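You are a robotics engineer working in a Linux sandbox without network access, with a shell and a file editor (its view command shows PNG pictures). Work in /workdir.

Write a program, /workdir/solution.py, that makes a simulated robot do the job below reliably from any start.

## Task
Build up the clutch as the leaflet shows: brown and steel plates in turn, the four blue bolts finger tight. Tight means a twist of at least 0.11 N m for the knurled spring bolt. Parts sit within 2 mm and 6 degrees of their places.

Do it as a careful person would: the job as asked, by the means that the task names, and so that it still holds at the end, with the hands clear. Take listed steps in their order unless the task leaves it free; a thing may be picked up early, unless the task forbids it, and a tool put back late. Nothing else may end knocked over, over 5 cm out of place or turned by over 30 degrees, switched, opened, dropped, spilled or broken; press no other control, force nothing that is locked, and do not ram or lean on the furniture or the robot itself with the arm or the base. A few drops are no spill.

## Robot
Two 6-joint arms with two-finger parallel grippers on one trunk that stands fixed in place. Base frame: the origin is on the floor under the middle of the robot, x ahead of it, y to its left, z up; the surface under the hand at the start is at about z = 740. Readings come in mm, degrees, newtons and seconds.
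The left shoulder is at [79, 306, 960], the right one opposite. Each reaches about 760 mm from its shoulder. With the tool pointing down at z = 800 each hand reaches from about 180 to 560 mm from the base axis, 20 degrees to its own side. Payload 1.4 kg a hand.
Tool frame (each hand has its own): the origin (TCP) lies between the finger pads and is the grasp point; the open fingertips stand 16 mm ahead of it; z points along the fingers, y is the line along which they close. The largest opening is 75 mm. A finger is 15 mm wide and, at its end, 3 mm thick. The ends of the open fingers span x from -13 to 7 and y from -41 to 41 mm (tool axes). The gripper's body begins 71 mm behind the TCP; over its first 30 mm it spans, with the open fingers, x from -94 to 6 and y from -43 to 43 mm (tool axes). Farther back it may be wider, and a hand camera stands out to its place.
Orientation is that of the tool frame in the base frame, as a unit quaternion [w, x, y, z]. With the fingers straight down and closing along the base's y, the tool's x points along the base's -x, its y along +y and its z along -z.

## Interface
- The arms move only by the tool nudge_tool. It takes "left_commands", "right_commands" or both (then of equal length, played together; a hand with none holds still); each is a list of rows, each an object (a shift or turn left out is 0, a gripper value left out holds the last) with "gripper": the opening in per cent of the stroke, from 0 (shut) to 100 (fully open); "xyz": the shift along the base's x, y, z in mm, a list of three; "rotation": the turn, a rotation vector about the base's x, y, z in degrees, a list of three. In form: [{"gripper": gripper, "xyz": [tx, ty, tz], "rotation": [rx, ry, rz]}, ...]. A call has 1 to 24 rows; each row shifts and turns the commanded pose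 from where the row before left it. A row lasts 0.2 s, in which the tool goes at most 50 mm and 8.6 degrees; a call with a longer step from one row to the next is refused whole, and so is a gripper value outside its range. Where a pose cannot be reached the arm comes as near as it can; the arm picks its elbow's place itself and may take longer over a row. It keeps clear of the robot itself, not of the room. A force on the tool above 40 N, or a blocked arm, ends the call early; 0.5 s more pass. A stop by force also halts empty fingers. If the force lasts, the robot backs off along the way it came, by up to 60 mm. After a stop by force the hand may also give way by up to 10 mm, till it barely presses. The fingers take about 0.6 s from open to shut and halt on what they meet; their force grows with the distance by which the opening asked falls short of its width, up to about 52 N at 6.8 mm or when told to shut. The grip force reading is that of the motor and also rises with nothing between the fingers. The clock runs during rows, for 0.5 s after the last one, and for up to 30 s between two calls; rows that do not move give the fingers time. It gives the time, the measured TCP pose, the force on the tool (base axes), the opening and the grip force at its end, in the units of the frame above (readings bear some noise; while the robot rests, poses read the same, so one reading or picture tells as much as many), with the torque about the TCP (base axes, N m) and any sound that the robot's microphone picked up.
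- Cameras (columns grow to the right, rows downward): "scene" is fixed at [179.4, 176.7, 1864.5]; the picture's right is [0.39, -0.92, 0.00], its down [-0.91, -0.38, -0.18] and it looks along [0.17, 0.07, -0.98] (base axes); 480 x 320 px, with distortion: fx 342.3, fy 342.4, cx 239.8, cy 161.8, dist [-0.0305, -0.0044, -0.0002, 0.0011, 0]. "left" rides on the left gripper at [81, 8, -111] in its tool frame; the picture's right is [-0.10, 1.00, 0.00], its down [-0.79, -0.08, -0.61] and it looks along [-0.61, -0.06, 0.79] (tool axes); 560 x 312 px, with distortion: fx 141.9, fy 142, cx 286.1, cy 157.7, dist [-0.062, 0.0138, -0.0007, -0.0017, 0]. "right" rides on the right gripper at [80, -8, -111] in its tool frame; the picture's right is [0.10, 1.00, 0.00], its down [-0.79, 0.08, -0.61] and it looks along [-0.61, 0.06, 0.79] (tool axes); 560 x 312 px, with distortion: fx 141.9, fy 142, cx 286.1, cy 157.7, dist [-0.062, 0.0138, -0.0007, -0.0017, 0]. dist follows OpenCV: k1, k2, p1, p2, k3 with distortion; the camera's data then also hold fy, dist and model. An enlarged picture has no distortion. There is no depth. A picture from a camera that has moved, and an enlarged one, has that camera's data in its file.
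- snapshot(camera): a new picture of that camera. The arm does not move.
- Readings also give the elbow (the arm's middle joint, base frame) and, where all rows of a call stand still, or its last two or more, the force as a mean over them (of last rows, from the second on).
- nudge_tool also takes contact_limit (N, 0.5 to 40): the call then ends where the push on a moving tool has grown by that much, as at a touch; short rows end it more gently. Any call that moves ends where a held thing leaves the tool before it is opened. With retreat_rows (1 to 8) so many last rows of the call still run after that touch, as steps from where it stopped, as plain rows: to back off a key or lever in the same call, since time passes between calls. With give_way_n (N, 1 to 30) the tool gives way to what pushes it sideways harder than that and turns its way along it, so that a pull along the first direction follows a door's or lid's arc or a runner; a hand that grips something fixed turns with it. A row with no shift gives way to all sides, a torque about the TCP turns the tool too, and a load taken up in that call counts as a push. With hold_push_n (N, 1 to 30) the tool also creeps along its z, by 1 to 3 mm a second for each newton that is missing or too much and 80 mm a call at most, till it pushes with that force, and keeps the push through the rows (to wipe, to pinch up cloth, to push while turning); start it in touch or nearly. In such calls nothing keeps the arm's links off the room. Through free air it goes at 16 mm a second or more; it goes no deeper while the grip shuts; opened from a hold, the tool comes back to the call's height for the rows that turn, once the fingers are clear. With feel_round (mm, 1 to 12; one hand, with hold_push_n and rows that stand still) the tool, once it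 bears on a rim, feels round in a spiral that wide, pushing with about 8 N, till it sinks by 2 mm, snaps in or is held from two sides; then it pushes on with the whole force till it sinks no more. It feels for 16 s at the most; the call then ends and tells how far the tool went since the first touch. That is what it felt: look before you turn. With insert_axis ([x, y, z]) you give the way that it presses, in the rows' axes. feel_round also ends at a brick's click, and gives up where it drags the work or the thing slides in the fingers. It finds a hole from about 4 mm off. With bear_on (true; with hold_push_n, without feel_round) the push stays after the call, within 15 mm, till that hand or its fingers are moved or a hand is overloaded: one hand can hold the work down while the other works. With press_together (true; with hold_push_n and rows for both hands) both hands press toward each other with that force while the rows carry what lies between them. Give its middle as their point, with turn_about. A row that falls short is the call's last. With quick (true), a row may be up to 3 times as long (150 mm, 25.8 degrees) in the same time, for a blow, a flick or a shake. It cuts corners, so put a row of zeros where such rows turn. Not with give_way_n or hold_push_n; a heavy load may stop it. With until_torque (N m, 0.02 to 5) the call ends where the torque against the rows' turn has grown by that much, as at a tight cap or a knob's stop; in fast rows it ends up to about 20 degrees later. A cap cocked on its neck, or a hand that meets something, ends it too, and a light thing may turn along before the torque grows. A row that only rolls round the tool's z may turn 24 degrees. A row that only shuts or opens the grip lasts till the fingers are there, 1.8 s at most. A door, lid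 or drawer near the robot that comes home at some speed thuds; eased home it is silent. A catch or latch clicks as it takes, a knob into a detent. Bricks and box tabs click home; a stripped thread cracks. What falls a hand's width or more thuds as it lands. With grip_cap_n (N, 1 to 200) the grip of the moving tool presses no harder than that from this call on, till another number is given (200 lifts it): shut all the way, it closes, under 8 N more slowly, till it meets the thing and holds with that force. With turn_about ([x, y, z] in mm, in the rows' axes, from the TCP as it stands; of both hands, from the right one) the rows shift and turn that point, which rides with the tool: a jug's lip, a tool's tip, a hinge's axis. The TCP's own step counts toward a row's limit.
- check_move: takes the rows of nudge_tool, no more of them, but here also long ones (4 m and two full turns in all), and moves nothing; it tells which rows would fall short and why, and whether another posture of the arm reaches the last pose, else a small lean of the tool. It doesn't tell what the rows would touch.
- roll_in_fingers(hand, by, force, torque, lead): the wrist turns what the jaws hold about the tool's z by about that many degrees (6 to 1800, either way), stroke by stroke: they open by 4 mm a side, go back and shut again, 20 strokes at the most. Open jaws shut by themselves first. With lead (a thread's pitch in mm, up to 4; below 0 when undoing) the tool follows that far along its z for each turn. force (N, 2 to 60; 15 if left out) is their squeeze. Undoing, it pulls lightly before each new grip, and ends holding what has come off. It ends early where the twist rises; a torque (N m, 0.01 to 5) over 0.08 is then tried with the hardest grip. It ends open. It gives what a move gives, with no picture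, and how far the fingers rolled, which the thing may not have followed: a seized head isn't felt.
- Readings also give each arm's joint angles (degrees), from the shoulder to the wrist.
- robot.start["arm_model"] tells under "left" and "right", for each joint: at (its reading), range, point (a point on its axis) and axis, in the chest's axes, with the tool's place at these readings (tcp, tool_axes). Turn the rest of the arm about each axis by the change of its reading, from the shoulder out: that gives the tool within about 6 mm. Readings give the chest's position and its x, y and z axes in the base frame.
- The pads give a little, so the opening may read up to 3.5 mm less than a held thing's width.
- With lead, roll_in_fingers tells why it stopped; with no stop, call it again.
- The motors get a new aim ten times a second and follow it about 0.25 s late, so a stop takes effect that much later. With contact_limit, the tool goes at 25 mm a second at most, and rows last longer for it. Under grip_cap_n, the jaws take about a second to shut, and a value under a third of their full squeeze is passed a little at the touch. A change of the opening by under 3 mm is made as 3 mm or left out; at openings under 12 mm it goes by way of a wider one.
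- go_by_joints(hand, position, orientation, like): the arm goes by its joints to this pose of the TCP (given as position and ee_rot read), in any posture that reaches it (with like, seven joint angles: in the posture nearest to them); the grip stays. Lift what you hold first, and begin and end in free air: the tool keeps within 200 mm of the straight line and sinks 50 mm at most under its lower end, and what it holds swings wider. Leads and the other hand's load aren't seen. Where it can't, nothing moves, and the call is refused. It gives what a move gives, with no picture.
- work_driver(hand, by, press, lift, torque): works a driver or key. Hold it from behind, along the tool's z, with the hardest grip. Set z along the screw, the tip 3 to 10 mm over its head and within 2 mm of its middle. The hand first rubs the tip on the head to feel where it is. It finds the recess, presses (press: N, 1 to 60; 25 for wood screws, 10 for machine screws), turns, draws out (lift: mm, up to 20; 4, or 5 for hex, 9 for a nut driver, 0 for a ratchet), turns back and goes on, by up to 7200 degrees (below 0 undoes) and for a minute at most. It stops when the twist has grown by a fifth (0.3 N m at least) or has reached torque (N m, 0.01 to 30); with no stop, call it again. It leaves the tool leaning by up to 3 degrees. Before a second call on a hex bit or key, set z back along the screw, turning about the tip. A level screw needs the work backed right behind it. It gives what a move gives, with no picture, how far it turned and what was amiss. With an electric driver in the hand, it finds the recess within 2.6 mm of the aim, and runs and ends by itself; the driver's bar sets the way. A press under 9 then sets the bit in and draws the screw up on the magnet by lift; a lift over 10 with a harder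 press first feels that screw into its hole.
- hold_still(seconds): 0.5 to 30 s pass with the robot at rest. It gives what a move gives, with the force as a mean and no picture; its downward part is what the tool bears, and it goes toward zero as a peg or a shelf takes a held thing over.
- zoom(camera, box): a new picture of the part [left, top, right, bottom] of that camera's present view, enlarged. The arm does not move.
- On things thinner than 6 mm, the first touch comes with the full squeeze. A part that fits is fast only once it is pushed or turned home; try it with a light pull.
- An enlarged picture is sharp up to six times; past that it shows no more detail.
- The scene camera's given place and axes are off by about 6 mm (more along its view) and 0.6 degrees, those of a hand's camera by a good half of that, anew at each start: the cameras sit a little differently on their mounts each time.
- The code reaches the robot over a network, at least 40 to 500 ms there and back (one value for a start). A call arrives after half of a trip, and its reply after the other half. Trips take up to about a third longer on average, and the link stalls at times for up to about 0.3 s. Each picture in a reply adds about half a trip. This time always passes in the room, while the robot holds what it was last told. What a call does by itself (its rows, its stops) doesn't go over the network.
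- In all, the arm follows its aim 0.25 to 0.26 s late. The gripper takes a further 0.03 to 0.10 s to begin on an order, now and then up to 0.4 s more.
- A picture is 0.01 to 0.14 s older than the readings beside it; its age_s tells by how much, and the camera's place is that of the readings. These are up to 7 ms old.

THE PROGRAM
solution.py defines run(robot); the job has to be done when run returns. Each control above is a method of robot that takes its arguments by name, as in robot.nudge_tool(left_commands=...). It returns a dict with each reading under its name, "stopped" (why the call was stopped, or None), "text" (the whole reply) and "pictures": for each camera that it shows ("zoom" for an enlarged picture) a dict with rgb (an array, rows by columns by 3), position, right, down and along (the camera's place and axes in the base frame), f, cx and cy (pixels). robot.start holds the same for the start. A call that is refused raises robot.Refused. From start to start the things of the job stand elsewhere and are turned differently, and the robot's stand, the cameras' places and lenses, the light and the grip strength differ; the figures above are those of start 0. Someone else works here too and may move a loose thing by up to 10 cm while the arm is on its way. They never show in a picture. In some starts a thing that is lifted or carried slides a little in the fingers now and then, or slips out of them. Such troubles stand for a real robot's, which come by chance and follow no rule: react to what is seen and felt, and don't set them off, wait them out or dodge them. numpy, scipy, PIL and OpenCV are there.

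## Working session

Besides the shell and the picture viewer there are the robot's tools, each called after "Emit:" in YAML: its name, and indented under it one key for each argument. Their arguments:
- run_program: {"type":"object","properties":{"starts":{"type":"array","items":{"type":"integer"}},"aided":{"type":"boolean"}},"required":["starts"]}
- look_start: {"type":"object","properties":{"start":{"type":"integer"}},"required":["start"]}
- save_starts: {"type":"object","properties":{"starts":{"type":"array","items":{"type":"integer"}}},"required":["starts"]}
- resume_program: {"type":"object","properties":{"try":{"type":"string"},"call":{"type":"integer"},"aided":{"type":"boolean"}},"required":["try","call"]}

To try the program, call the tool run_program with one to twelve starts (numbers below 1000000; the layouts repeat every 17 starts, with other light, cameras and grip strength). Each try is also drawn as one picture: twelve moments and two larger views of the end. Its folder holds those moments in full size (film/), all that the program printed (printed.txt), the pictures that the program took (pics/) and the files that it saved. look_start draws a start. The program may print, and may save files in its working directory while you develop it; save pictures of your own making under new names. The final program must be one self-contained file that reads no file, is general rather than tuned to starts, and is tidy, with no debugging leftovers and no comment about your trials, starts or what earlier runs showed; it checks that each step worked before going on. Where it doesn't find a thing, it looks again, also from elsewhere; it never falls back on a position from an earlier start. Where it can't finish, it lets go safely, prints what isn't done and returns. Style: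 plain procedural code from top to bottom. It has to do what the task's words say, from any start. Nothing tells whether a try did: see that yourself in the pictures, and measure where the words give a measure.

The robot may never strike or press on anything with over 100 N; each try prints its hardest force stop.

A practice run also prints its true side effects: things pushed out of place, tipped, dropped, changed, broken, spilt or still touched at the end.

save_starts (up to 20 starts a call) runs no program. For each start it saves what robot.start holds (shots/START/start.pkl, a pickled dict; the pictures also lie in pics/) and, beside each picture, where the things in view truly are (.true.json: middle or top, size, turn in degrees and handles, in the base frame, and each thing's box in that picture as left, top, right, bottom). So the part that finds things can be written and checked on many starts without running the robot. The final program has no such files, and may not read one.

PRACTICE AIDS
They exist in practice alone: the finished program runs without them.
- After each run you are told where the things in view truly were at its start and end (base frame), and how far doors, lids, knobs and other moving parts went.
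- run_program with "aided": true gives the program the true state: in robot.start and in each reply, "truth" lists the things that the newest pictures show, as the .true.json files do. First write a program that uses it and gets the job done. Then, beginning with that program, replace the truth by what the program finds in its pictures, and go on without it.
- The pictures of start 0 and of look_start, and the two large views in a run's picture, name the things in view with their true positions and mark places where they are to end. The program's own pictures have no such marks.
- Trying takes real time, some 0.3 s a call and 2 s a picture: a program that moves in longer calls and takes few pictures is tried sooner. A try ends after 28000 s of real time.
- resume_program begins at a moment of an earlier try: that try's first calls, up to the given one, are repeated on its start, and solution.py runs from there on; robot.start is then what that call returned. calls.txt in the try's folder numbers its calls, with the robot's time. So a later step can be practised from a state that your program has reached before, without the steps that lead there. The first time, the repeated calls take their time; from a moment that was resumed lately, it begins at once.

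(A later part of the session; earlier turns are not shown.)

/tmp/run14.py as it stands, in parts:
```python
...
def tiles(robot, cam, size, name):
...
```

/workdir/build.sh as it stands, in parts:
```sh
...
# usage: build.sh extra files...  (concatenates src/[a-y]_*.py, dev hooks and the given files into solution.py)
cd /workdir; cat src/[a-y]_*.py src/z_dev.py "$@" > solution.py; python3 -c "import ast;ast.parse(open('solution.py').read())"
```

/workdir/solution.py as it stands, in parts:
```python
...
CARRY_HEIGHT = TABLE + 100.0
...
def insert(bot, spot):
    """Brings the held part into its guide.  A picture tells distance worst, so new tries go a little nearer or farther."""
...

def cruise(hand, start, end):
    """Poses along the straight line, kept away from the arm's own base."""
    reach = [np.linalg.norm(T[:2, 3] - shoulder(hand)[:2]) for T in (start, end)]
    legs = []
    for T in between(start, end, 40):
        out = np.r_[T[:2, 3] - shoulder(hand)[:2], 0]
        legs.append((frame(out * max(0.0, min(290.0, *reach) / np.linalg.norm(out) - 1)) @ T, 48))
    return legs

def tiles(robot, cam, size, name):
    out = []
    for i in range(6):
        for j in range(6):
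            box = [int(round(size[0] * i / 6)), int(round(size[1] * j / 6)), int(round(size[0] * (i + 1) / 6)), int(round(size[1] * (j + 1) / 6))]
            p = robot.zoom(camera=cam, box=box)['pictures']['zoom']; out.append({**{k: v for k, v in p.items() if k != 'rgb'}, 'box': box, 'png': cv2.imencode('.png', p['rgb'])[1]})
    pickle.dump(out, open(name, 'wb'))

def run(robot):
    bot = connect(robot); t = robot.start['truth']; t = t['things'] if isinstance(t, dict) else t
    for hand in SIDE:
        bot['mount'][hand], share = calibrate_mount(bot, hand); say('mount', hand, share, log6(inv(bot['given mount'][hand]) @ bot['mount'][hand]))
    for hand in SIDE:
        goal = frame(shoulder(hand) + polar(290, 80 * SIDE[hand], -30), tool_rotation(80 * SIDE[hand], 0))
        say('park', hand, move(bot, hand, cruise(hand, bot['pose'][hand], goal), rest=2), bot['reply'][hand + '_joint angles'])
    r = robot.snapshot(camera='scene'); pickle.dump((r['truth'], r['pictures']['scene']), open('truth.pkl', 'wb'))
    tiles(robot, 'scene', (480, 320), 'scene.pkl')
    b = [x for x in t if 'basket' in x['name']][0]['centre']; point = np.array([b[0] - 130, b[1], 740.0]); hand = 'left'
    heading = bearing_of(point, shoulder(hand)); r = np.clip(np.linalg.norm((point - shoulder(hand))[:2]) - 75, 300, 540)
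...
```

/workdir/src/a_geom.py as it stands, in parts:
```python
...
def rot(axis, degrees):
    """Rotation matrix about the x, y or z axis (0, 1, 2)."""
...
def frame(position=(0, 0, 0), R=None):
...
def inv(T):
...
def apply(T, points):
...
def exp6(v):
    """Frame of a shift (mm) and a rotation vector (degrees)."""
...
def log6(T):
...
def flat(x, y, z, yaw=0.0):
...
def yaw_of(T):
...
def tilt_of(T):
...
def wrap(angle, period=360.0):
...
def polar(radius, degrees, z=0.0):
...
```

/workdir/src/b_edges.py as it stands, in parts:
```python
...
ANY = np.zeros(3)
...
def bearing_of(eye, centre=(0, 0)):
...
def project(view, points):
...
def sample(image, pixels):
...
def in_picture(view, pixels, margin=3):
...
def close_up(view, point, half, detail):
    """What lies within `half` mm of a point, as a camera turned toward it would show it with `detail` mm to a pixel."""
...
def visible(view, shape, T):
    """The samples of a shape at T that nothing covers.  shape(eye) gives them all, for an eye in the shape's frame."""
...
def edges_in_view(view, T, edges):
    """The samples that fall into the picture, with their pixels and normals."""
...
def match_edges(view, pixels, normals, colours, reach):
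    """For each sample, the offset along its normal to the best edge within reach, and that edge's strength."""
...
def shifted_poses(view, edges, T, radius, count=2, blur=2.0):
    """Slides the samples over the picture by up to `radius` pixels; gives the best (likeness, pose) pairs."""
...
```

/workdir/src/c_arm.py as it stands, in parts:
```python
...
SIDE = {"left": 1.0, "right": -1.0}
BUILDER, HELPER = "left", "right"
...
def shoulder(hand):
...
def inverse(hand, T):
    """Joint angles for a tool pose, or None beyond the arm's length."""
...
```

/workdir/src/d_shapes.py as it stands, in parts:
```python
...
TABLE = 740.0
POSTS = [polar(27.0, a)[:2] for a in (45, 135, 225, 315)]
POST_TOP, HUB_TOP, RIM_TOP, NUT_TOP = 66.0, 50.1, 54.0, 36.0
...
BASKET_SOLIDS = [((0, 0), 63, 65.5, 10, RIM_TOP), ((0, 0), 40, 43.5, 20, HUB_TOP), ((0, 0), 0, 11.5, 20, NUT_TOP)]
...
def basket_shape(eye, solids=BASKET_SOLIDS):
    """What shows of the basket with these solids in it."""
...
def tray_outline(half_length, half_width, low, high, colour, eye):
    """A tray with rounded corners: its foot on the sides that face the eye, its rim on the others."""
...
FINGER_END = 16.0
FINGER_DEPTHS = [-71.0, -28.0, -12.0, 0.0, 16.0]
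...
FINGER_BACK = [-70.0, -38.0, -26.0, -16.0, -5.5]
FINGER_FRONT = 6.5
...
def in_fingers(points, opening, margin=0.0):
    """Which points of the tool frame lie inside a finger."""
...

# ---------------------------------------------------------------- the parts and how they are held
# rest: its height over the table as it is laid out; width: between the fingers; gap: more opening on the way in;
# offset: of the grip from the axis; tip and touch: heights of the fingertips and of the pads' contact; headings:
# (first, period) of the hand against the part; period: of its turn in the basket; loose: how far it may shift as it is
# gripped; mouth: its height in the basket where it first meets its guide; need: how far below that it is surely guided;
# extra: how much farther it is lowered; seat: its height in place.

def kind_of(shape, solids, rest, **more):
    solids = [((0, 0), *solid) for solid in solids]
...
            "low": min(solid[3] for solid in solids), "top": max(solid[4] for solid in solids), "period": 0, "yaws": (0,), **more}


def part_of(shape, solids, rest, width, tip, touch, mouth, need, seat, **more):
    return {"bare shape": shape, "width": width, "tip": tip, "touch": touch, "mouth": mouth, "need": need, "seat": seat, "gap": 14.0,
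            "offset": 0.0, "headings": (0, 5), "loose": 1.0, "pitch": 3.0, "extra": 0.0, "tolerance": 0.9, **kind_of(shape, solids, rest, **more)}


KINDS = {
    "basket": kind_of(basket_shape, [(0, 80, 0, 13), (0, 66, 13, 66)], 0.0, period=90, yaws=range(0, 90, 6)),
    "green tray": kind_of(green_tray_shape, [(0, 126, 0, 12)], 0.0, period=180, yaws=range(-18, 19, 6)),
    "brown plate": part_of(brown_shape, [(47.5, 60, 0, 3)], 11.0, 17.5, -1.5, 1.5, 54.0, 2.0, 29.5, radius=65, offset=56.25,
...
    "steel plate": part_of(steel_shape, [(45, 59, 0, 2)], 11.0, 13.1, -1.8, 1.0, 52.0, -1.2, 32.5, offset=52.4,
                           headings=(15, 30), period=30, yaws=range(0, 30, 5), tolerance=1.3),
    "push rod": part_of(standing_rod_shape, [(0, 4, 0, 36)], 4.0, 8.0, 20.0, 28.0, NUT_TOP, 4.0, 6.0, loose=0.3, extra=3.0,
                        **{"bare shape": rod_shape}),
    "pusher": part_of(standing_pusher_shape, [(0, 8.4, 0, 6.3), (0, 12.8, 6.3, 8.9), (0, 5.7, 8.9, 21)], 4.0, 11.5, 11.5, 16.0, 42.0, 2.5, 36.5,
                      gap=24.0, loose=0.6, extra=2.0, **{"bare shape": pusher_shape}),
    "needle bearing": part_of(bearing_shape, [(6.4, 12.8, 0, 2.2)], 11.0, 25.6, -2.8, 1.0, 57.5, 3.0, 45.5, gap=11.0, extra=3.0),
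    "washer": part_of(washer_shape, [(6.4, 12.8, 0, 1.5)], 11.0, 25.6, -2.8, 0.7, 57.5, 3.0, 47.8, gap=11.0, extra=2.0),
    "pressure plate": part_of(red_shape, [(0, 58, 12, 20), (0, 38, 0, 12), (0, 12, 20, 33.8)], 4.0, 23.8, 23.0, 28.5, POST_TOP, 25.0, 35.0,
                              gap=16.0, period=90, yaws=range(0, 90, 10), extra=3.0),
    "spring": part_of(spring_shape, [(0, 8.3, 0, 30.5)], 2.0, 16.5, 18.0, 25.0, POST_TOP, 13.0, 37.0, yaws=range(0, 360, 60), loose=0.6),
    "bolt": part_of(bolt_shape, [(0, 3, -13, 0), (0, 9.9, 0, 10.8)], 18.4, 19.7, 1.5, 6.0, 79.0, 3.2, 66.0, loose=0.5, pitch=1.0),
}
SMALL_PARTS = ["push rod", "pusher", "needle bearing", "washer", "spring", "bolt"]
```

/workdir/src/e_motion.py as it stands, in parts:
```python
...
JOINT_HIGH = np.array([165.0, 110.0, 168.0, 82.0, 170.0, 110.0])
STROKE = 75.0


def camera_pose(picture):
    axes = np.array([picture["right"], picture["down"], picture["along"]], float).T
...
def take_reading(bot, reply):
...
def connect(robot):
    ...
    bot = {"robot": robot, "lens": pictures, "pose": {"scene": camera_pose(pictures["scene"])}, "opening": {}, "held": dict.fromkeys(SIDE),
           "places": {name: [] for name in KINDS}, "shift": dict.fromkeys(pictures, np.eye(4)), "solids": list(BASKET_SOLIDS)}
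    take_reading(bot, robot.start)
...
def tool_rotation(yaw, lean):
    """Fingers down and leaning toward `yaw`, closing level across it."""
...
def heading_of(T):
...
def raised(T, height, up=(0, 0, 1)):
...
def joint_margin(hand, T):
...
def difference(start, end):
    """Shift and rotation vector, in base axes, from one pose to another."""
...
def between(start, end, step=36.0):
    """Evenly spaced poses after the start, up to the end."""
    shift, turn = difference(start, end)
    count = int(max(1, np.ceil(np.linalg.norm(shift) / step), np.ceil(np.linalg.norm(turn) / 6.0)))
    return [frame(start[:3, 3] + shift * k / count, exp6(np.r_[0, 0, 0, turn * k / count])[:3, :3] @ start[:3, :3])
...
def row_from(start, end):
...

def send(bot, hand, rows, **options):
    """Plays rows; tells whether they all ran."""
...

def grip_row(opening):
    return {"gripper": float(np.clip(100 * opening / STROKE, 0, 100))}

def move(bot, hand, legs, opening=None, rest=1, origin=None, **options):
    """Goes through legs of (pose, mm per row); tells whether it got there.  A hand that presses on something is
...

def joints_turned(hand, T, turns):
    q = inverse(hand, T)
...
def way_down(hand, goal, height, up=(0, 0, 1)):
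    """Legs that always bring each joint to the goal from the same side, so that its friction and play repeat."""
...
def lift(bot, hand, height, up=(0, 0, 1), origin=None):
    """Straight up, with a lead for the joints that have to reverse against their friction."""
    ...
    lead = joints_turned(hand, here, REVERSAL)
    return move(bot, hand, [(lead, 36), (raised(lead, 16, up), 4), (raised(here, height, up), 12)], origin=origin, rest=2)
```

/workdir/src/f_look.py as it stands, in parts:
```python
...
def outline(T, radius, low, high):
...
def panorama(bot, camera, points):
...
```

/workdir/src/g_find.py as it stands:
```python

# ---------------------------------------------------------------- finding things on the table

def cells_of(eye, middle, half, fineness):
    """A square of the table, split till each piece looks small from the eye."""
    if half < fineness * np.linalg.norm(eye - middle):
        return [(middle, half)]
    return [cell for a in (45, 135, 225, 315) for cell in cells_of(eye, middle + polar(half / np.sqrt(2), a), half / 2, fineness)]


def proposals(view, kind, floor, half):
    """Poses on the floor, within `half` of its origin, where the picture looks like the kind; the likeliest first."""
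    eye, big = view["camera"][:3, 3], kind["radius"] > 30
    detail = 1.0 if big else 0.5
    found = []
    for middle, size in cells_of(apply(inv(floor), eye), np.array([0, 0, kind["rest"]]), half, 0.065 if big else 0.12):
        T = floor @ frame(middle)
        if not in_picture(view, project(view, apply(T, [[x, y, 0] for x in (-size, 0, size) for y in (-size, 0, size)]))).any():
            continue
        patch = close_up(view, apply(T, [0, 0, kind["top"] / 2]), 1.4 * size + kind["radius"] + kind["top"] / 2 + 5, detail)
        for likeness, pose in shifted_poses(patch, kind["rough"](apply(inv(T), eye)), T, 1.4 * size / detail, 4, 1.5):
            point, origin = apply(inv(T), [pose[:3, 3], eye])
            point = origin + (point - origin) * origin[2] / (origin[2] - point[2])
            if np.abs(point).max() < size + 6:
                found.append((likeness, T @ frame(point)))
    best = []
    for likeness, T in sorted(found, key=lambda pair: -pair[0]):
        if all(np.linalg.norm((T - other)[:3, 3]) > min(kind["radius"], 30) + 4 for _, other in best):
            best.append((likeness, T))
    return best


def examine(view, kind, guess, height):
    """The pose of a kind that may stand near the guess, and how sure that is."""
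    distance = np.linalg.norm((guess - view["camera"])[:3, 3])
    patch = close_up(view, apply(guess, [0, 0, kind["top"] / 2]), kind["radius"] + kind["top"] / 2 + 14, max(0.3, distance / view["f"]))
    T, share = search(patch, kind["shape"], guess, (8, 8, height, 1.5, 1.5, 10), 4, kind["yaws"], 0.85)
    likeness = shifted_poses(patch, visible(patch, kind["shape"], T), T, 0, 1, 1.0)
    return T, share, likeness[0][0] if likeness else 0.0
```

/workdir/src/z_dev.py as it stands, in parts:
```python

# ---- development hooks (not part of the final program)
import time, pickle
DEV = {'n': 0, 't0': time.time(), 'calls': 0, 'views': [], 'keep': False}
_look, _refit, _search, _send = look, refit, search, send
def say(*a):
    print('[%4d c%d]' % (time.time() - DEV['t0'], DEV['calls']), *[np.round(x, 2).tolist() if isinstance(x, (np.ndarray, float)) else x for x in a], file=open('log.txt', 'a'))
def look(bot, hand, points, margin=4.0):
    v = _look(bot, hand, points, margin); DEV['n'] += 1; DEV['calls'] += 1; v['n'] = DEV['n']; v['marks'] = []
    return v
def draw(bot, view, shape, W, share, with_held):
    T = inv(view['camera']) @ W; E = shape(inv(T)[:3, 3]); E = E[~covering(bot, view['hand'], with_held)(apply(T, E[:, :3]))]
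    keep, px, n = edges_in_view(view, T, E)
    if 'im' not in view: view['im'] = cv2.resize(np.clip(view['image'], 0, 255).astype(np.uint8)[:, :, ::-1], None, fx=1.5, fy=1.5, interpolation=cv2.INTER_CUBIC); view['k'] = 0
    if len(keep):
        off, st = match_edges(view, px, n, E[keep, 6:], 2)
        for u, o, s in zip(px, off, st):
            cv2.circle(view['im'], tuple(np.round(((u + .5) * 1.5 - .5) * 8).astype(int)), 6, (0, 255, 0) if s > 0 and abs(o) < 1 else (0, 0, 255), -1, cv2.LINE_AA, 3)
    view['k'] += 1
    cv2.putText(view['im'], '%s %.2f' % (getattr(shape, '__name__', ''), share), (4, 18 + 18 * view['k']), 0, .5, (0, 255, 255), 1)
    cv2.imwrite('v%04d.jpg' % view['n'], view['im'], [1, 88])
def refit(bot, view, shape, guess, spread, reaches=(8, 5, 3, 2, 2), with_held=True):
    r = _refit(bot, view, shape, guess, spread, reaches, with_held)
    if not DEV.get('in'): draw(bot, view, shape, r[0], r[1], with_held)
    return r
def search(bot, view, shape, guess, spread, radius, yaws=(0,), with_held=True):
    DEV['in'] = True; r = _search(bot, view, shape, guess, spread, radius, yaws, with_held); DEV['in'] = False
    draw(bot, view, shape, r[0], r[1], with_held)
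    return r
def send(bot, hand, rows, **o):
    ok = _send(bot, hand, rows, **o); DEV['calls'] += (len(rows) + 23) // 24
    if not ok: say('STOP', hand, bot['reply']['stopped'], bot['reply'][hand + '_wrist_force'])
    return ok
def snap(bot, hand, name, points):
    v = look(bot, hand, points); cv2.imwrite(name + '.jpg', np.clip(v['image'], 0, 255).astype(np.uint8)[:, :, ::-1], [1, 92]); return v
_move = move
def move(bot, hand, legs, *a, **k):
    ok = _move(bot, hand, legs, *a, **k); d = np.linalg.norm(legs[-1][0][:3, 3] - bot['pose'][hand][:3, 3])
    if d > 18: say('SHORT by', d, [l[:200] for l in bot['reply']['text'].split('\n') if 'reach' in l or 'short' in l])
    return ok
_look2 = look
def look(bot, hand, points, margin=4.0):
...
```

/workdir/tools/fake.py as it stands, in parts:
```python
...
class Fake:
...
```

View /tmp/o.jpg

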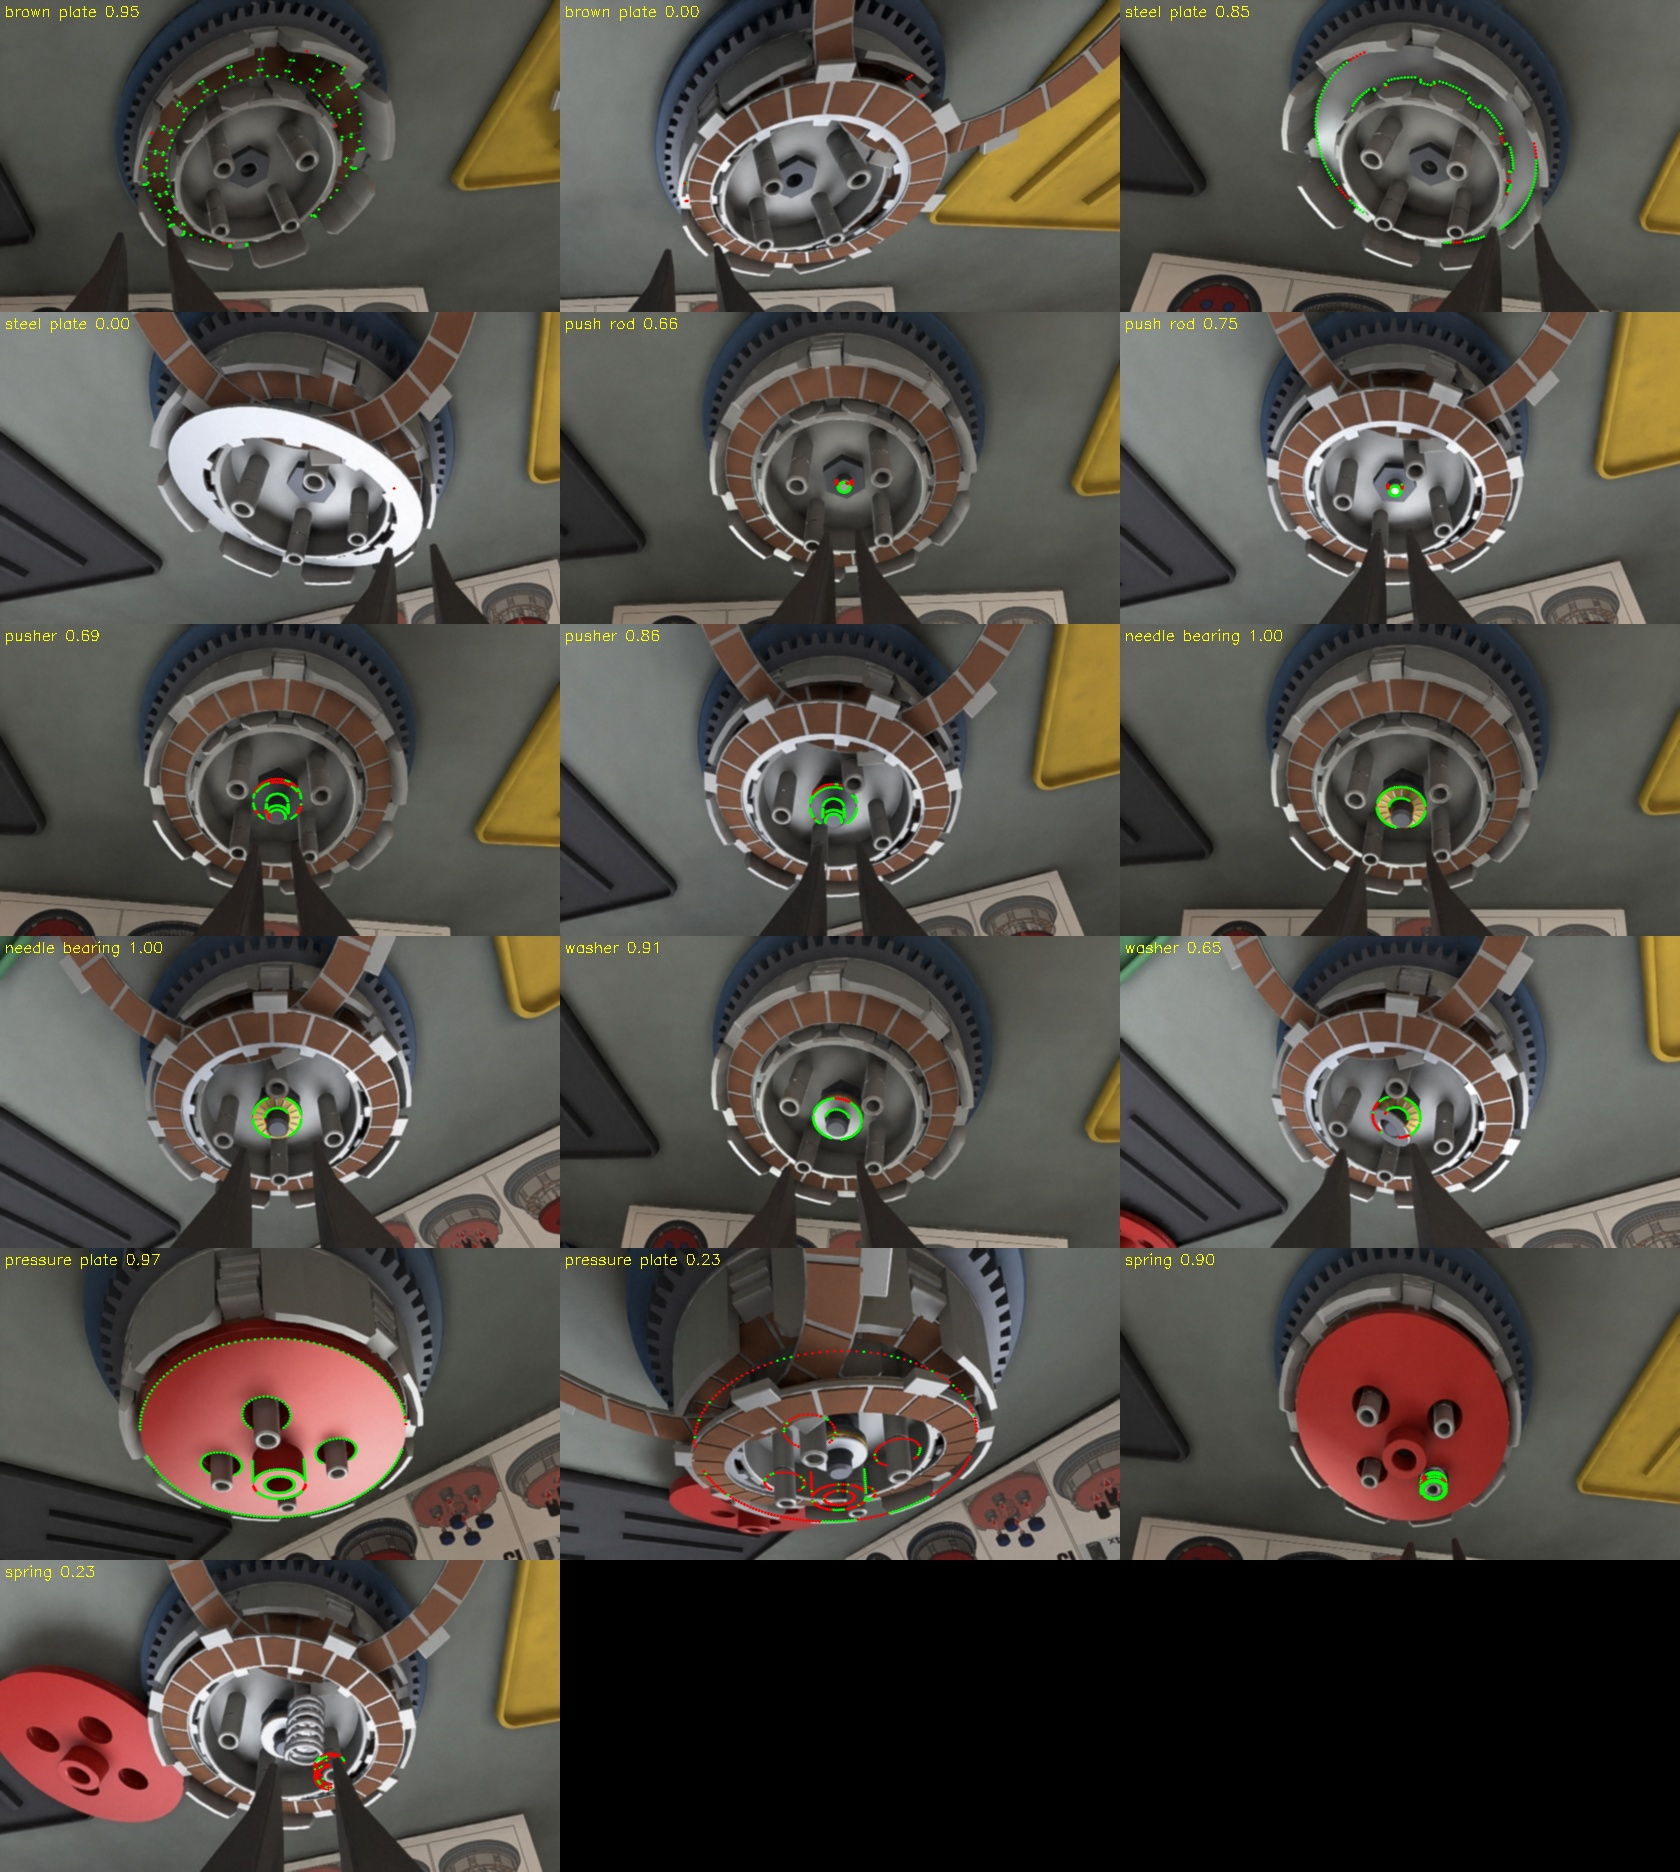

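```bash
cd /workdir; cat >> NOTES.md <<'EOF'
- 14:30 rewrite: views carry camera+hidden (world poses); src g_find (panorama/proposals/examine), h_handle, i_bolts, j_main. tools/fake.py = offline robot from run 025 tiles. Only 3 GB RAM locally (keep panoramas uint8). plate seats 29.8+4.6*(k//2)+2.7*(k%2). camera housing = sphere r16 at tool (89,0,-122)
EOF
python3 - <<'EOF'
s=open('src/d_shapes.py').read()
a=s.index('# ---------------------------------------------------------------- the parts and how they are held')
s=s[:a]+'''# ---------------------------------------------------------------- the parts and how they are held
# rest: its height over the table as it is laid out; sure: how much of its outline has to show; width: between the
# fingers; gap: more opening on the way in; offset: of the grip from the axis; tip and touch: heights of the fingertips
# and of the pads' contact; headings: (first, step) of the hand against the part; period: of its turn in the basket;
# loose: how far it may shift as it is gripped; mouth: its height in the basket where it first meets its guide; need: how
# far below that it is surely guided; extra: how much farther it is lowered.

def kind_of(shape, solids, rest, **more):
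    solids = [((0, 0), *solid) for solid in solids]
    return {"shape": shape, "rough": shape, "solids": solids, "rest": rest, "radius": max(solid[2] for solid in solids), "sure": 0.7,
            "low": min(solid[3] for solid in solids), "top": max(solid[4] for solid in solids), "period": 0, "yaws": (0,), **more}


def part_of(shape, solids, rest, width, tip, touch, mouth, need, **more):
    return {"bare": shape, "width": width, "tip": tip, "touch": touch, "mouth": mouth, "need": need, "gap": 14.0, "offset": 0.0,
            "headings": (0, 5), "loose": 1.0, "pitch": 3.0, "extra": 0.0, "tolerance": 0.9, **kind_of(shape, solids, rest, **more)}


KINDS = {
    "basket": kind_of(basket_shape, [(0, 80, 0, 13), (0, 66, 13, 66)], 0.0, period=90, yaws=range(0, 90, 6)),
    "green tray": kind_of(green_tray_shape, [(0, 126, 0, 12)], 0.0, period=180, yaws=range(-18, 19, 6), sure=0.6),
    "brown plate": part_of(brown_shape, [(47.5, 60, 0, 3)], 11.0, 17.5, -1.5, 1.5, 54.0, -1.0, radius=65, offset=56.25,
                           headings=(0, 45), period=45, yaws=range(0, 45, 5), tolerance=1.3, rough=rough_brown_shape),
    "steel plate": part_of(steel_shape, [(45, 59, 0, 2)], 11.0, 13.1, -1.8, 1.0, 52.0, -3.0, offset=52.4,
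                           headings=(15, 30), period=30, yaws=range(0, 30, 5), tolerance=1.3),
    "push rod": part_of(standing_rod_shape, [(0, 4, 0, 36)], 4.0, 8.0, 20.0, 28.0, NUT_TOP, 4.0, loose=0.3, extra=3.0, bare=rod_shape),
    "pusher": part_of(standing_pusher_shape, [(0, 8.4, 0, 6.3), (0, 12.8, 6.3, 8.9), (0, 5.7, 8.9, 21)], 4.0, 11.5, 11.5, 16.0, 42.0, 2.5,
                      gap=24.0, loose=0.6, extra=2.0, bare=pusher_shape, sure=0.75),
    "needle bearing": part_of(bearing_shape, [(6.4, 12.8, 0, 2.2)], 11.0, 25.6, -2.8, 1.0, 57.5, 3.0, gap=11.0, extra=3.0, sure=0.88, brass=True),
    "washer": part_of(washer_shape, [(6.4, 12.8, 0, 1.5)], 11.0, 25.6, -2.8, 0.7, 57.5, 3.0, gap=11.0, extra=2.0, sure=0.88, brass=False),
    "pressure plate": part_of(red_shape, [(0, 58, 12, 20), (0, 38, 0, 12), (0, 12, 20, 33.8)], 4.0, 23.8, 23.0, 28.5, POST_TOP, 25.0,
                              gap=16.0, period=90, yaws=range(0, 90, 10), extra=3.0),
    "spring": part_of(spring_shape, [(0, 8.3, 0, 30.5)], 2.0, 16.5, 18.0, 25.0, POST_TOP, 13.0, yaws=range(0, 360, 60), loose=0.6, sure=0.66),
    "bolt": part_of(bolt_shape, [(0, 3, -13, 0), (0, 9.9, 0, 10.8)], 18.4, 19.7, 1.5, 6.0, 79.0, 3.2, loose=0.5, pitch=1.0),
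}
SMALL_PARTS = ["push rod", "pusher", "needle bearing", "washer", "spring", "bolt"]

# The leaflet's steps: the part, its spot in the basket and its height there.  Springs and bolts go in crosswise.
MIDDLE = np.zeros(2)
CROSSWISE = [POSTS[k] for k in (0, 2, 1, 3)]
BOLT_LOOSE, BOLT_TIGHT = 72.6, 66.0
STEPS = [(("brown plate", "steel plate")[k % 2], MIDDLE, 29.8 + 4.6 * (k // 2) + 2.7 * (k % 2)) for k in range(7)]
STEPS += [("push rod", MIDDLE, 6.0), ("pusher", MIDDLE, 37.0), ("needle bearing", MIDDLE, 45.7), ("washer", MIDDLE, 47.9)]
STEPS += [("pressure plate", MIDDLE, 35.0)] + [("spring", post, 37.0) for post in CROSSWISE] + [("bolt", post, BOLT_TIGHT) for post in CROSSWISE]
'''
open('src/d_shapes.py','w').write(s)

s=open('src/e_motion.py').read()
s=s.replace('np.ceil(np.linalg.norm(turn) / 6.0)','np.ceil(np.linalg.norm(turn) / 8.0)')
a=s.index('def send('); b=s.index('def grip_row')
s=s[:a]+'''def send(bot, hand, rows):
    """Plays rows.  A stop, or a part that is gone from the fingers, ends the attempt."""
    for first in range(0, len(rows), 24):
        take_reading(bot, bot["robot"].nudge_tool(**{hand + "_commands": rows[first:first + 24]}))
        held, stopped = bot["held"][hand], bot["reply"]["stopped"]
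        if held and (bot["opening"][hand] < held["part"]["width"] - 6 or "left the tool" in str(stopped)):
            bot["held"][hand] = None
            bot["fallen"] = (held["name"], apply(inv(bot["shift"][hand]) @ bot["pose"][hand], held["pose"][:3, 3]))
            raise RuntimeError(f"the {held['name']} slipped out of the fingers")
        if stopped:
            raise RuntimeError(f"the {hand} arm stopped: {stopped}")


'''+s[b:]
a=s.index('def move('); b=s.index('def joints_turned')
s=s[:a]+'''def rows_through(start, legs):
    poses = [start]
    for pose, step in legs:
        poses += between(poses[-1], pose, step)
    return [row_from(*pair) for pair in zip(poses, poses[1:])]


def move(bot, hand, legs, opening=None, rest=1, origin=None):
    """Goes through legs of (pose, mm per row).  A hand that presses on something is short of its aim: `origin` then
    tells where it was last sent."""
    rows = rows_through(bot["pose"][hand] if origin is None else origin, legs) + [STILL] * rest
    if opening is not None:
        rows[0] = {**rows[0], **grip_row(opening)}
    send(bot, hand, rows)
    if np.linalg.norm((bot["pose"][hand] - legs[-1][0])[:3, 3]) > 30:
        raise RuntimeError(f"the {hand} arm fell short of its goal")


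'''+s[b:]
s=s.replace('STROKE = 75.0\n','STROKE = 75.0\nSTILL = {"xyz": [0, 0, 0]}\nCARRY_HEIGHT = TABLE + 100.0\n')
s=s.replace('    return move(bot, hand, [(lead, 36)','    move(bot, hand, [(lead, 36)')
s=s.replace('"solids": list(BASKET_SOLIDS)}','"solids": list(BASKET_SOLIDS),\n           "steps": list(STEPS), "fallen": None, "rails": None}')
s+='''

def cruise(hand, start, end):
    """Legs along the straight line, kept away from the arm's own base."""
    nearest = min(290.0, *[np.linalg.norm(T[:2, 3] - shoulder(hand)[:2]) for T in (start, end)])
    legs = []
    for T in between(start, end, 40):
        out = np.r_[T[:2, 3] - shoulder(hand)[:2], 0]
        legs.append((frame(out * max(0.0, nearest / np.linalg.norm(out) - 1)) @ T, 48))
    return legs


def travel(bot, hand, goal, opening=None):
    """Up to carrying height, across, and down to the goal."""
    here, held = bot["pose"][hand], bot["held"][hand]
    height = CARRY_HEIGHT + FINGER_END + (held["part"]["tip"] - held["part"]["low"] if held else 0)
    start, end = [raised(T, max(0.0, height - T[2, 3])) for T in (here, raised(goal, 12))]
    legs = [(start, 36)] + cruise(hand, start, end) if np.linalg.norm((goal - here)[:2, 3]) > 25 else []
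    move(bot, hand, legs + way_down(hand, goal, 12), opening, rest=2)


def park(bot, hand):
    """Takes the hand out to its own side, clear of the work and of the other arm."""
    goal = frame(shoulder(hand) + polar(290, 80 * SIDE[hand], -30), tool_rotation(80 * SIDE[hand], 0))
    if np.linalg.norm((goal - bot["pose"][hand])[:3, 3]) > 40:
        travel(bot, hand, goal)
'''
open('src/e_motion.py','w').write(s)

open('src/g_find.py','w').write('''

# ---------------------------------------------------------------- finding things on the table

def spots_round(middle, radius):
    """A grid of points that covers a disc of the table, as far as the arms can work there."""
    steps = np.arange(-radius, radius + 1, 16.0)
    spots = np.array([[x, y, 0] for x in steps for y in steps if np.hypot(x, y) <= radius]) + [middle[0], middle[1], TABLE]
    return spots[(spots[:, 0] > 150) & (spots[:, 0] < 820)]


def cells_of(spots, eye, fineness):
    """Splits the spots till each group looks small from the eye; gives each group's middle and half width."""
    low, high = spots.min(0), spots.max(0)
    middle, half = (low + high) / 2, (high - low).max() / 2 + 8
    if half < max(9.0, fineness * np.linalg.norm(eye - middle)):
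        return [(middle, half)]
    side = spots[:, np.argmax(high - low)] < middle[np.argmax(high - low)]
    return cells_of(spots[side], eye, fineness) + cells_of(spots[~side], eye, fineness)


def proposals(view, kind, shift, spots):
    """Poses near the spots where the picture looks like the kind; the likeliest first."""
    eye, big = view["camera"][:3, 3], kind["radius"] > 30
    detail = 1.0 if big else 0.5
    spots = spots[in_picture(view, project(view, apply(shift, spots)))] + [0, 0, kind["rest"]]
    found = []
    for middle, half in cells_of(spots, apply(inv(shift), eye), 0.065 if big else 0.12) if len(spots) else []:
        T = shift @ frame(middle)
        patch = close_up(view, apply(T, [0, 0, kind["top"] / 2]), 1.4 * half + kind["radius"] + kind["top"] / 2 + 5, detail)
        for likeness, pose in shifted_poses(patch, kind["rough"](apply(inv(T), eye)), T, 1.4 * half / detail, 4, 1.5):
            point, origin = apply(inv(T), [pose[:3, 3], eye])
            point = origin + (point - origin) * origin[2] / (origin[2] - point[2])
            if np.abs(point).max() < half + 6 and likeness > 0.08:
                found.append((likeness, T @ frame(point)))
    poses = []
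    for _, T in sorted(found, key=lambda pair: -pair[0]):
        if all(np.linalg.norm((T - other)[:3, 3]) > min(kind["radius"], 30) + 4 for other in poses):
            poses.append(T)
    return poses


def right_metal(view, kind, T):
    """The bearing and the washer are alike but for the bearing's brass."""
    if "brass" not in kind:
        return True
    points = outline(T, 9.5, kind["top"], kind["top"])
    red, green, blue = sample(view["image"], project(view, points[~view["hidden"](points)])[None])[0].mean(0)
    return kind["brass"] == (red + green - 2 * blue > 0.2 * (red + green + blue))


def examine(view, kind, guess):
    """The pose of a kind that may stand near the guess, and the share of its outline that shows there."""
    distance = np.linalg.norm((guess - view["camera"])[:3, 3])
    patch = close_up(view, apply(guess, [0, 0, kind["top"] / 2]), kind["radius"] + kind["top"] / 2 + 14, max(0.3, distance / view["f"]))
    T, share = search(patch, kind["shape"], guess, (8, 8, 5, 1.5, 1.5, 10), 4, kind["yaws"], 0.88)
    shown = edges_in_view(view, T, visible(view, kind["shape"], T))[0]
    whole = len(shown) > 0.4 * len(kind["shape"](apply(inv(T), view["camera"][:3, 3])))
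    return T, share if whole and right_metal(patch, kind, T) else 0.0


def wanted(bot, name):
    """How many of a kind should still stand on the table."""
    return 1 if "width" not in KINDS[name] else sum(step[0] == name for step in bot["steps"])


def find(bot, camera, view, names, spots):
    """The things of these kinds that the picture shows near the spots, as (name, pose) in the frame of the readings."""
    shift, things = bot["shift"][camera], []
    for name in names:
        kind, fits = KINDS[name], []
        for guess in proposals(view, kind, shift, spots)[:wanted(bot, name) + 4] if wanted(bot, name) else []:
            built_in = any(np.linalg.norm((shift @ place - guess)[:2, 3]) < 60 for place in bot["places"]["basket"])
            if name == "basket" or not built_in:
                fits.append(examine(view, kind, guess))
        count = 0
        for pose, share in sorted(fits, key=lambda fit: -fit[1]):
            alone = all(np.linalg.norm((pose - T)[:2, 3]) > 12 or other == "green tray" for other, T in things)
            if share > kind["sure"] and alone and count < wanted(bot, name):
                things.append((name, pose))
                count += 1
        say('  find', camera, name, count, [round(fit[1], 2) for fit in fits])
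    return things


def note(bot, name, place):
    """Keeps a thing's place, in place of an older one near it; the one nearest to the builder comes first."""
    others = [T for T in bot["places"][name] if np.linalg.norm((T - place)[:2, 3]) > max(14, KINDS[name]["radius"])]
    places = (others + [place])[-wanted(bot, name):]
    bot["places"][name] = sorted(places, key=lambda T: np.linalg.norm(T[:3, 3] - shoulder(BUILDER)))


def forget(bot, name, place):
    bot["places"][name] = sorted(bot["places"][name], key=lambda T: np.linalg.norm((T - place)[:2, 3]))[1:]


def survey(bot, camera, names, spots):
    """Notes where the camera finds things of these kinds."""
    view = panorama(bot, camera, apply(bot["shift"][camera], np.vstack([spots, spots + [0, 0, 60]])))
    for name, pose in find(bot, camera, view, names, spots) if view else []:
        place = inv(bot["shift"][camera]) @ pose
        note(bot, name, flat(*place[:2, 3], TABLE + KINDS[name]["rest"], yaw_of(place)))
        say('  noted', name, place[:3, 3], yaw_of(place), tilt_of(place))


def see_landmark(bot, hand, name, radius, more=np.zeros((0, 3))):
    """Looks at the basket or the green tray, to learn how this hand now sees the room.  Gives the picture, or None."""
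    if not bot["places"][name]:
        return None
    place = bot["places"][name][0]
    guess = bot["shift"][hand] @ place
    if name == "basket":
        shape, points = lambda eye: basket_shape(eye, bot["solids"]), outline(guess, 62 + radius, 48, 72)
    else:
        shape, points = green_tray_shape, apply(guess, [[x * (70 + radius), y * (110 + radius), 6] for x in (-1, 0, 1) for y in (-1, 0, 1)])
    view = look(bot, hand, np.vstack([points, more]))
    view["hidden"] = covering(bot, hand, with_basket=name != "basket")
    pose, share = search(view, shape, guess, (8, 8, 8, 3, 3, 3), radius, (0,) if radius < 20 else (0, -5, 5), 0.75 if name == "basket" else 0.85)
    draw(view, shape, pose, share, name)
    say('   ' + name, share, log6(inv(guess) @ pose) if radius > 12 or share < 0.6 else '')
    if share < 0.55:
        return None
    bot["shift"][hand] = pose @ inv(place)
    return {**view, "hidden": covering(bot, hand)}


def watch_from(bot, hand, point):
    """Brings the hand's camera to where it looks down on a point of the table."""
    park(bot, HELPER if hand == BUILDER else BUILDER)
    heading = np.clip(bearing_of(point, shoulder(hand)), -45, 45)
    distance = np.linalg.norm(point[:2] - shoulder(hand)[:2])
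    lean = np.clip((distance - 330) / 8, 0, 25)
    reach = np.clip(distance - 40 - 1.5 * lean, 300, 510)
    travel(bot, hand, frame(shoulder(hand) + polar(reach, heading, -30), tool_rotation(heading, lean)), 0)


def survey_table(bot, name):
    """Looks for the large things, with the scene camera and then with the hands, till one of this kind is found."""
    spots = spots_round((480, 0), 800)
    for hand in SIDE:
        park(bot, hand)
    for camera, point in [("scene", None), (BUILDER, (450, 200)), (BUILDER, (400, 520)), (HELPER, (450, -100)), (BUILDER, (550, 50))]:
        names = [other for other in KINDS if other not in SMALL_PARTS and len(bot["places"][other]) < wanted(bot, other)]
        if camera in SIDE:
            watch_from(bot, camera, np.array(point, float))
            see_landmark(bot, camera, "basket", 45)
        survey(bot, camera, names, spots if point is None else spots_round(point, 330))
        if bot["places"][name]:
            return


def survey_tray(bot, name):
    """Looks for the small parts on and round the green tray, from one side after another, till one of this kind is found."""
    middle = locate(bot, "green tray")[:2, 3]
    for hand, aside in [(BUILDER, (0, 0)), (BUILDER, (60, 130)), (BUILDER, (90, -130)), (HELPER, (90, -100)), (BUILDER, (200, 0))]:
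        watch_from(bot, hand, middle + aside)
        if not see_landmark(bot, hand, "green tray", 45):
            see_landmark(bot, hand, "basket", 45)
        survey(bot, hand, SMALL_PARTS, spots_round(middle + np.array([40, 0]), 290 if any(aside) else 230))
        if bot["places"][name]:
            return


def locate(bot, name):
    """The place of the nearest thing of this kind."""
    if not bot["places"][name]:
        (survey_tray if name in SMALL_PARTS else survey_table)(bot, name)
    if not bot["places"][name]:
        raise RuntimeError(f"no {name} is to be seen")
    return bot["places"][name][0]
''')

open('src/h_handle.py','w').write('''

# ---------------------------------------------------------------- choosing a grip
# A site is where a part is taken or set: the part's pose there, the things round it, and how wide the fingers open.

CAMERA_BODY = np.array([89.0, 0.0, -122.0])
TRUNK_FRONT = 195.0
OUT_OF_REACH = 500.0


def grasp_pose(part, heading, lean, side=1):
    """The tool's pose in the part's frame, with the middle of the pads' level chord on the part."""
    R = tool_rotation(heading, lean)
    outward, up = R.T @ polar(1, heading), R[2]
    corner = np.array([FINGER_FRONT, 0, FINGER_END])
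    back = np.c_[[FINGER_FRONT] + FINGER_BACK[::-1], np.zeros(6), [FINGER_END] + FINGER_DEPTHS[::-1]] - corner
    rise = part["touch"] - part["tip"]
    middle = (np.interp(rise, back @ up, back @ outward) - rise * np.tan(np.radians(lean))) / 2
    return frame(polar(side * part["offset"], heading + 90, part["tip"]) - R @ (corner + middle * outward), R)


def solid_points(T, solids):
    """Points on a thing's tubes."""
    points = [polar(outer, a, z) + [*centre, 0] for centre, _, outer, low, high in solids
              for a in np.arange(0, 360, max(5, 170 / outer)) for z in np.arange(high, low, -6)]
    return apply(T, np.reshape(points, (-1, 3)))


def obstacles_round(bot, hand, pose, things=()):
    """Points on the basket, the green tray's rim and the given things, apart from what stands at the pose."""
    shift = bot["shift"][hand]
    points = [solid_points(shift @ T, bot["solids"] + KINDS["basket"]["solids"][:1]) for T in bot["places"]["basket"]]
    points += [apply(shift @ T, tray_outline(67, 107, 12, 12, ANY, np.zeros(3))[:, :3]) for T in bot["places"]["green tray"]]
    points += [solid_points(T, KINDS[name]["solids"]) for name, T in things if np.linalg.norm((T - pose)[:2, 3]) > 8]
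    points = np.vstack(points + [np.zeros((0, 3))])
    return points[np.linalg.norm(points - pose[:3, 3], axis=1) < 190]


def reach_cost(hand, T):
    """How awkward a tool pose is, counting the lift from it."""
    if abs(wrap(heading_of(T) - bearing_of(T[:3, 3], shoulder(hand)))) > 95:
        return np.inf
    if min(joint_margin(hand, T), joint_margin(hand, raised(T, max(30.0, CARRY_HEIGHT + 25 - T[2, 3])))) < 4:
        return np.inf
    q = inverse(hand, T)
    return 0.5 * abs(q[5]) + abs(q[4] - 90) + 10 * max(0.0, TRUNK_FRONT - apply(T, CAMERA_BODY)[0]) + 4 * max(0.0, 70 - q[2])


def site_cost(hand, T, site):
    """How awkward a tool pose is at a site, with how near the fingers and the camera come to other things."""
    cost = reach_cost(hand, T)
    if cost > OUT_OF_REACH or apply(inv(site["shift"]) @ T, CAMERA_BODY)[2] < TABLE + 35:
        return np.inf
    points = apply(inv(T), site["obstacles"])
    clearance = np.linalg.norm(points - CAMERA_BODY, axis=1).min(initial=99) - 18
    points = points[in_fingers(points, site["opening"], 5)]
    cost += sum(more for margin, more in ((0.5, 150), (2, 40), (3.5, 20), (5, 10)) if clearance < margin or in_fingers(points, site["opening"], margin).any())
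    return cost + 8 * max(0.0, abs(wrap(heading_of(inv(site["shift"]) @ T), 180)) - 25) if site["rails"] else cost


def turn_costs(hand, site, grasp, step):
    return {turn: site_cost(hand, site["pose"] @ flat(0, 0, 0, turn) @ grasp, site) for turn in range(0, 360, step)}


def source_site(bot, hand, part, pose, things=()):
    """Plates lie on rails that run away from the robot, so the fingers have to close across them."""
    return {"pose": pose, "obstacles": obstacles_round(bot, hand, pose, things), "opening": part["width"] + part["gap"],
            "rails": part["offset"] > 0, "shift": bot["shift"][hand]}


def target_site(bot, hand, part, target):
    pose = bot["shift"][hand] @ target["place"] @ flat(0, 0, -max(0, target["need"]) - target["extra"])
    obstacles = np.zeros((0, 3)) if part["offset"] else obstacles_round(bot, hand, pose)
    return {"pose": pose, "obstacles": obstacles, "opening": part["width"] + 3, "rails": target["rails"], "shift": bot["shift"][hand]}


def plan_grasp(hand, part, source, target):
    """The easiest grip with which the hand can take the part at one site and set it at another, or None."""
    first, step = part["headings"]
    plans = []
    for lean in range(8, 53, 4):
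        for side in (1, -1) if part["offset"] else (1,):
            taking, setting = [turn_costs(hand, site, grasp_pose(part, first, lean, side), step) for site in (source, target)]
            for turn, cost in taking.items():
                cost += min(setting[other % 360] for other in range(turn, turn + 360, part["period"] or step))
                plans.append((cost + lean, lean, side, first + turn))
    cost, lean, side, heading = min(plans)
    if cost > OUT_OF_REACH:
        return None
    return {"cost": cost, "lean": lean, "grasp": grasp_pose(part, heading, lean, side), "pivot": polar(side * part["offset"], heading + 90, part["touch"])}


# ---------------------------------------------------------------- steering by pictures
# A sighting is the tool's goal as the newest picture shows it, the way up from there, and the point of the tool that counts.

def miss_of(bot, hand, seen):
    """How far the hand is from a sighted goal: sideways (a vector), above it, and turned."""
    here = bot["pose"][hand]
    miss = apply(here, seen["point"]) - apply(seen["goal"], seen["point"])
    above = float(miss @ seen["up"])
    return miss - above * seen["up"], above, float(np.linalg.norm(difference(here, seen["goal"])[1]))


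def way_again(bot, hand, seen, height, clear):
    """Legs that rise to `clear` over the goal and come down to `height` over it.  Small misses are partly chance,
    so they are only partly made up for."""
    here, up = bot["pose"][hand], seen["up"]
    aside, above, turn = miss_of(bot, hand, seen)
    R = seen["goal"][:3, :3] if turn > 1.2 else here[:3, :3]
    point = apply(here, seen["point"])
    for miss in (aside, (above - height) * up):
        point = point - miss * np.clip(0.4 + np.linalg.norm(miss) / 6, 0.55, 1.0)
    legs = [(raised(here, clear - above, up), 12)] if clear - above > 2 else []
    return legs + way_down(hand, frame(point - R @ seen["point"], R), max(clear - height, 13.0), up)


def steer(bot, hand, sight, height, clear, tolerance, heights, angle=2.0):
    """Comes down again and again till a picture shows the hand at `height` over the goal.  Gives that sighting."""
    pressed = 0.0
    for attempt in range(12):
        seen = sight()
        aside, above, turn = miss_of(bot, hand, seen)
        say('   steer', height, 'aside', rot(2, -heading_of(seen['goal'])) @ aside, 'above', above, 'turn', turn, 'pressed', pressed)
        slack = 1 + 0.15 * max(0, attempt - 3)
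        if np.linalg.norm(aside) < tolerance * slack and heights[0] * slack < above - height < heights[1] * slack and turn < angle * slack:
            return seen
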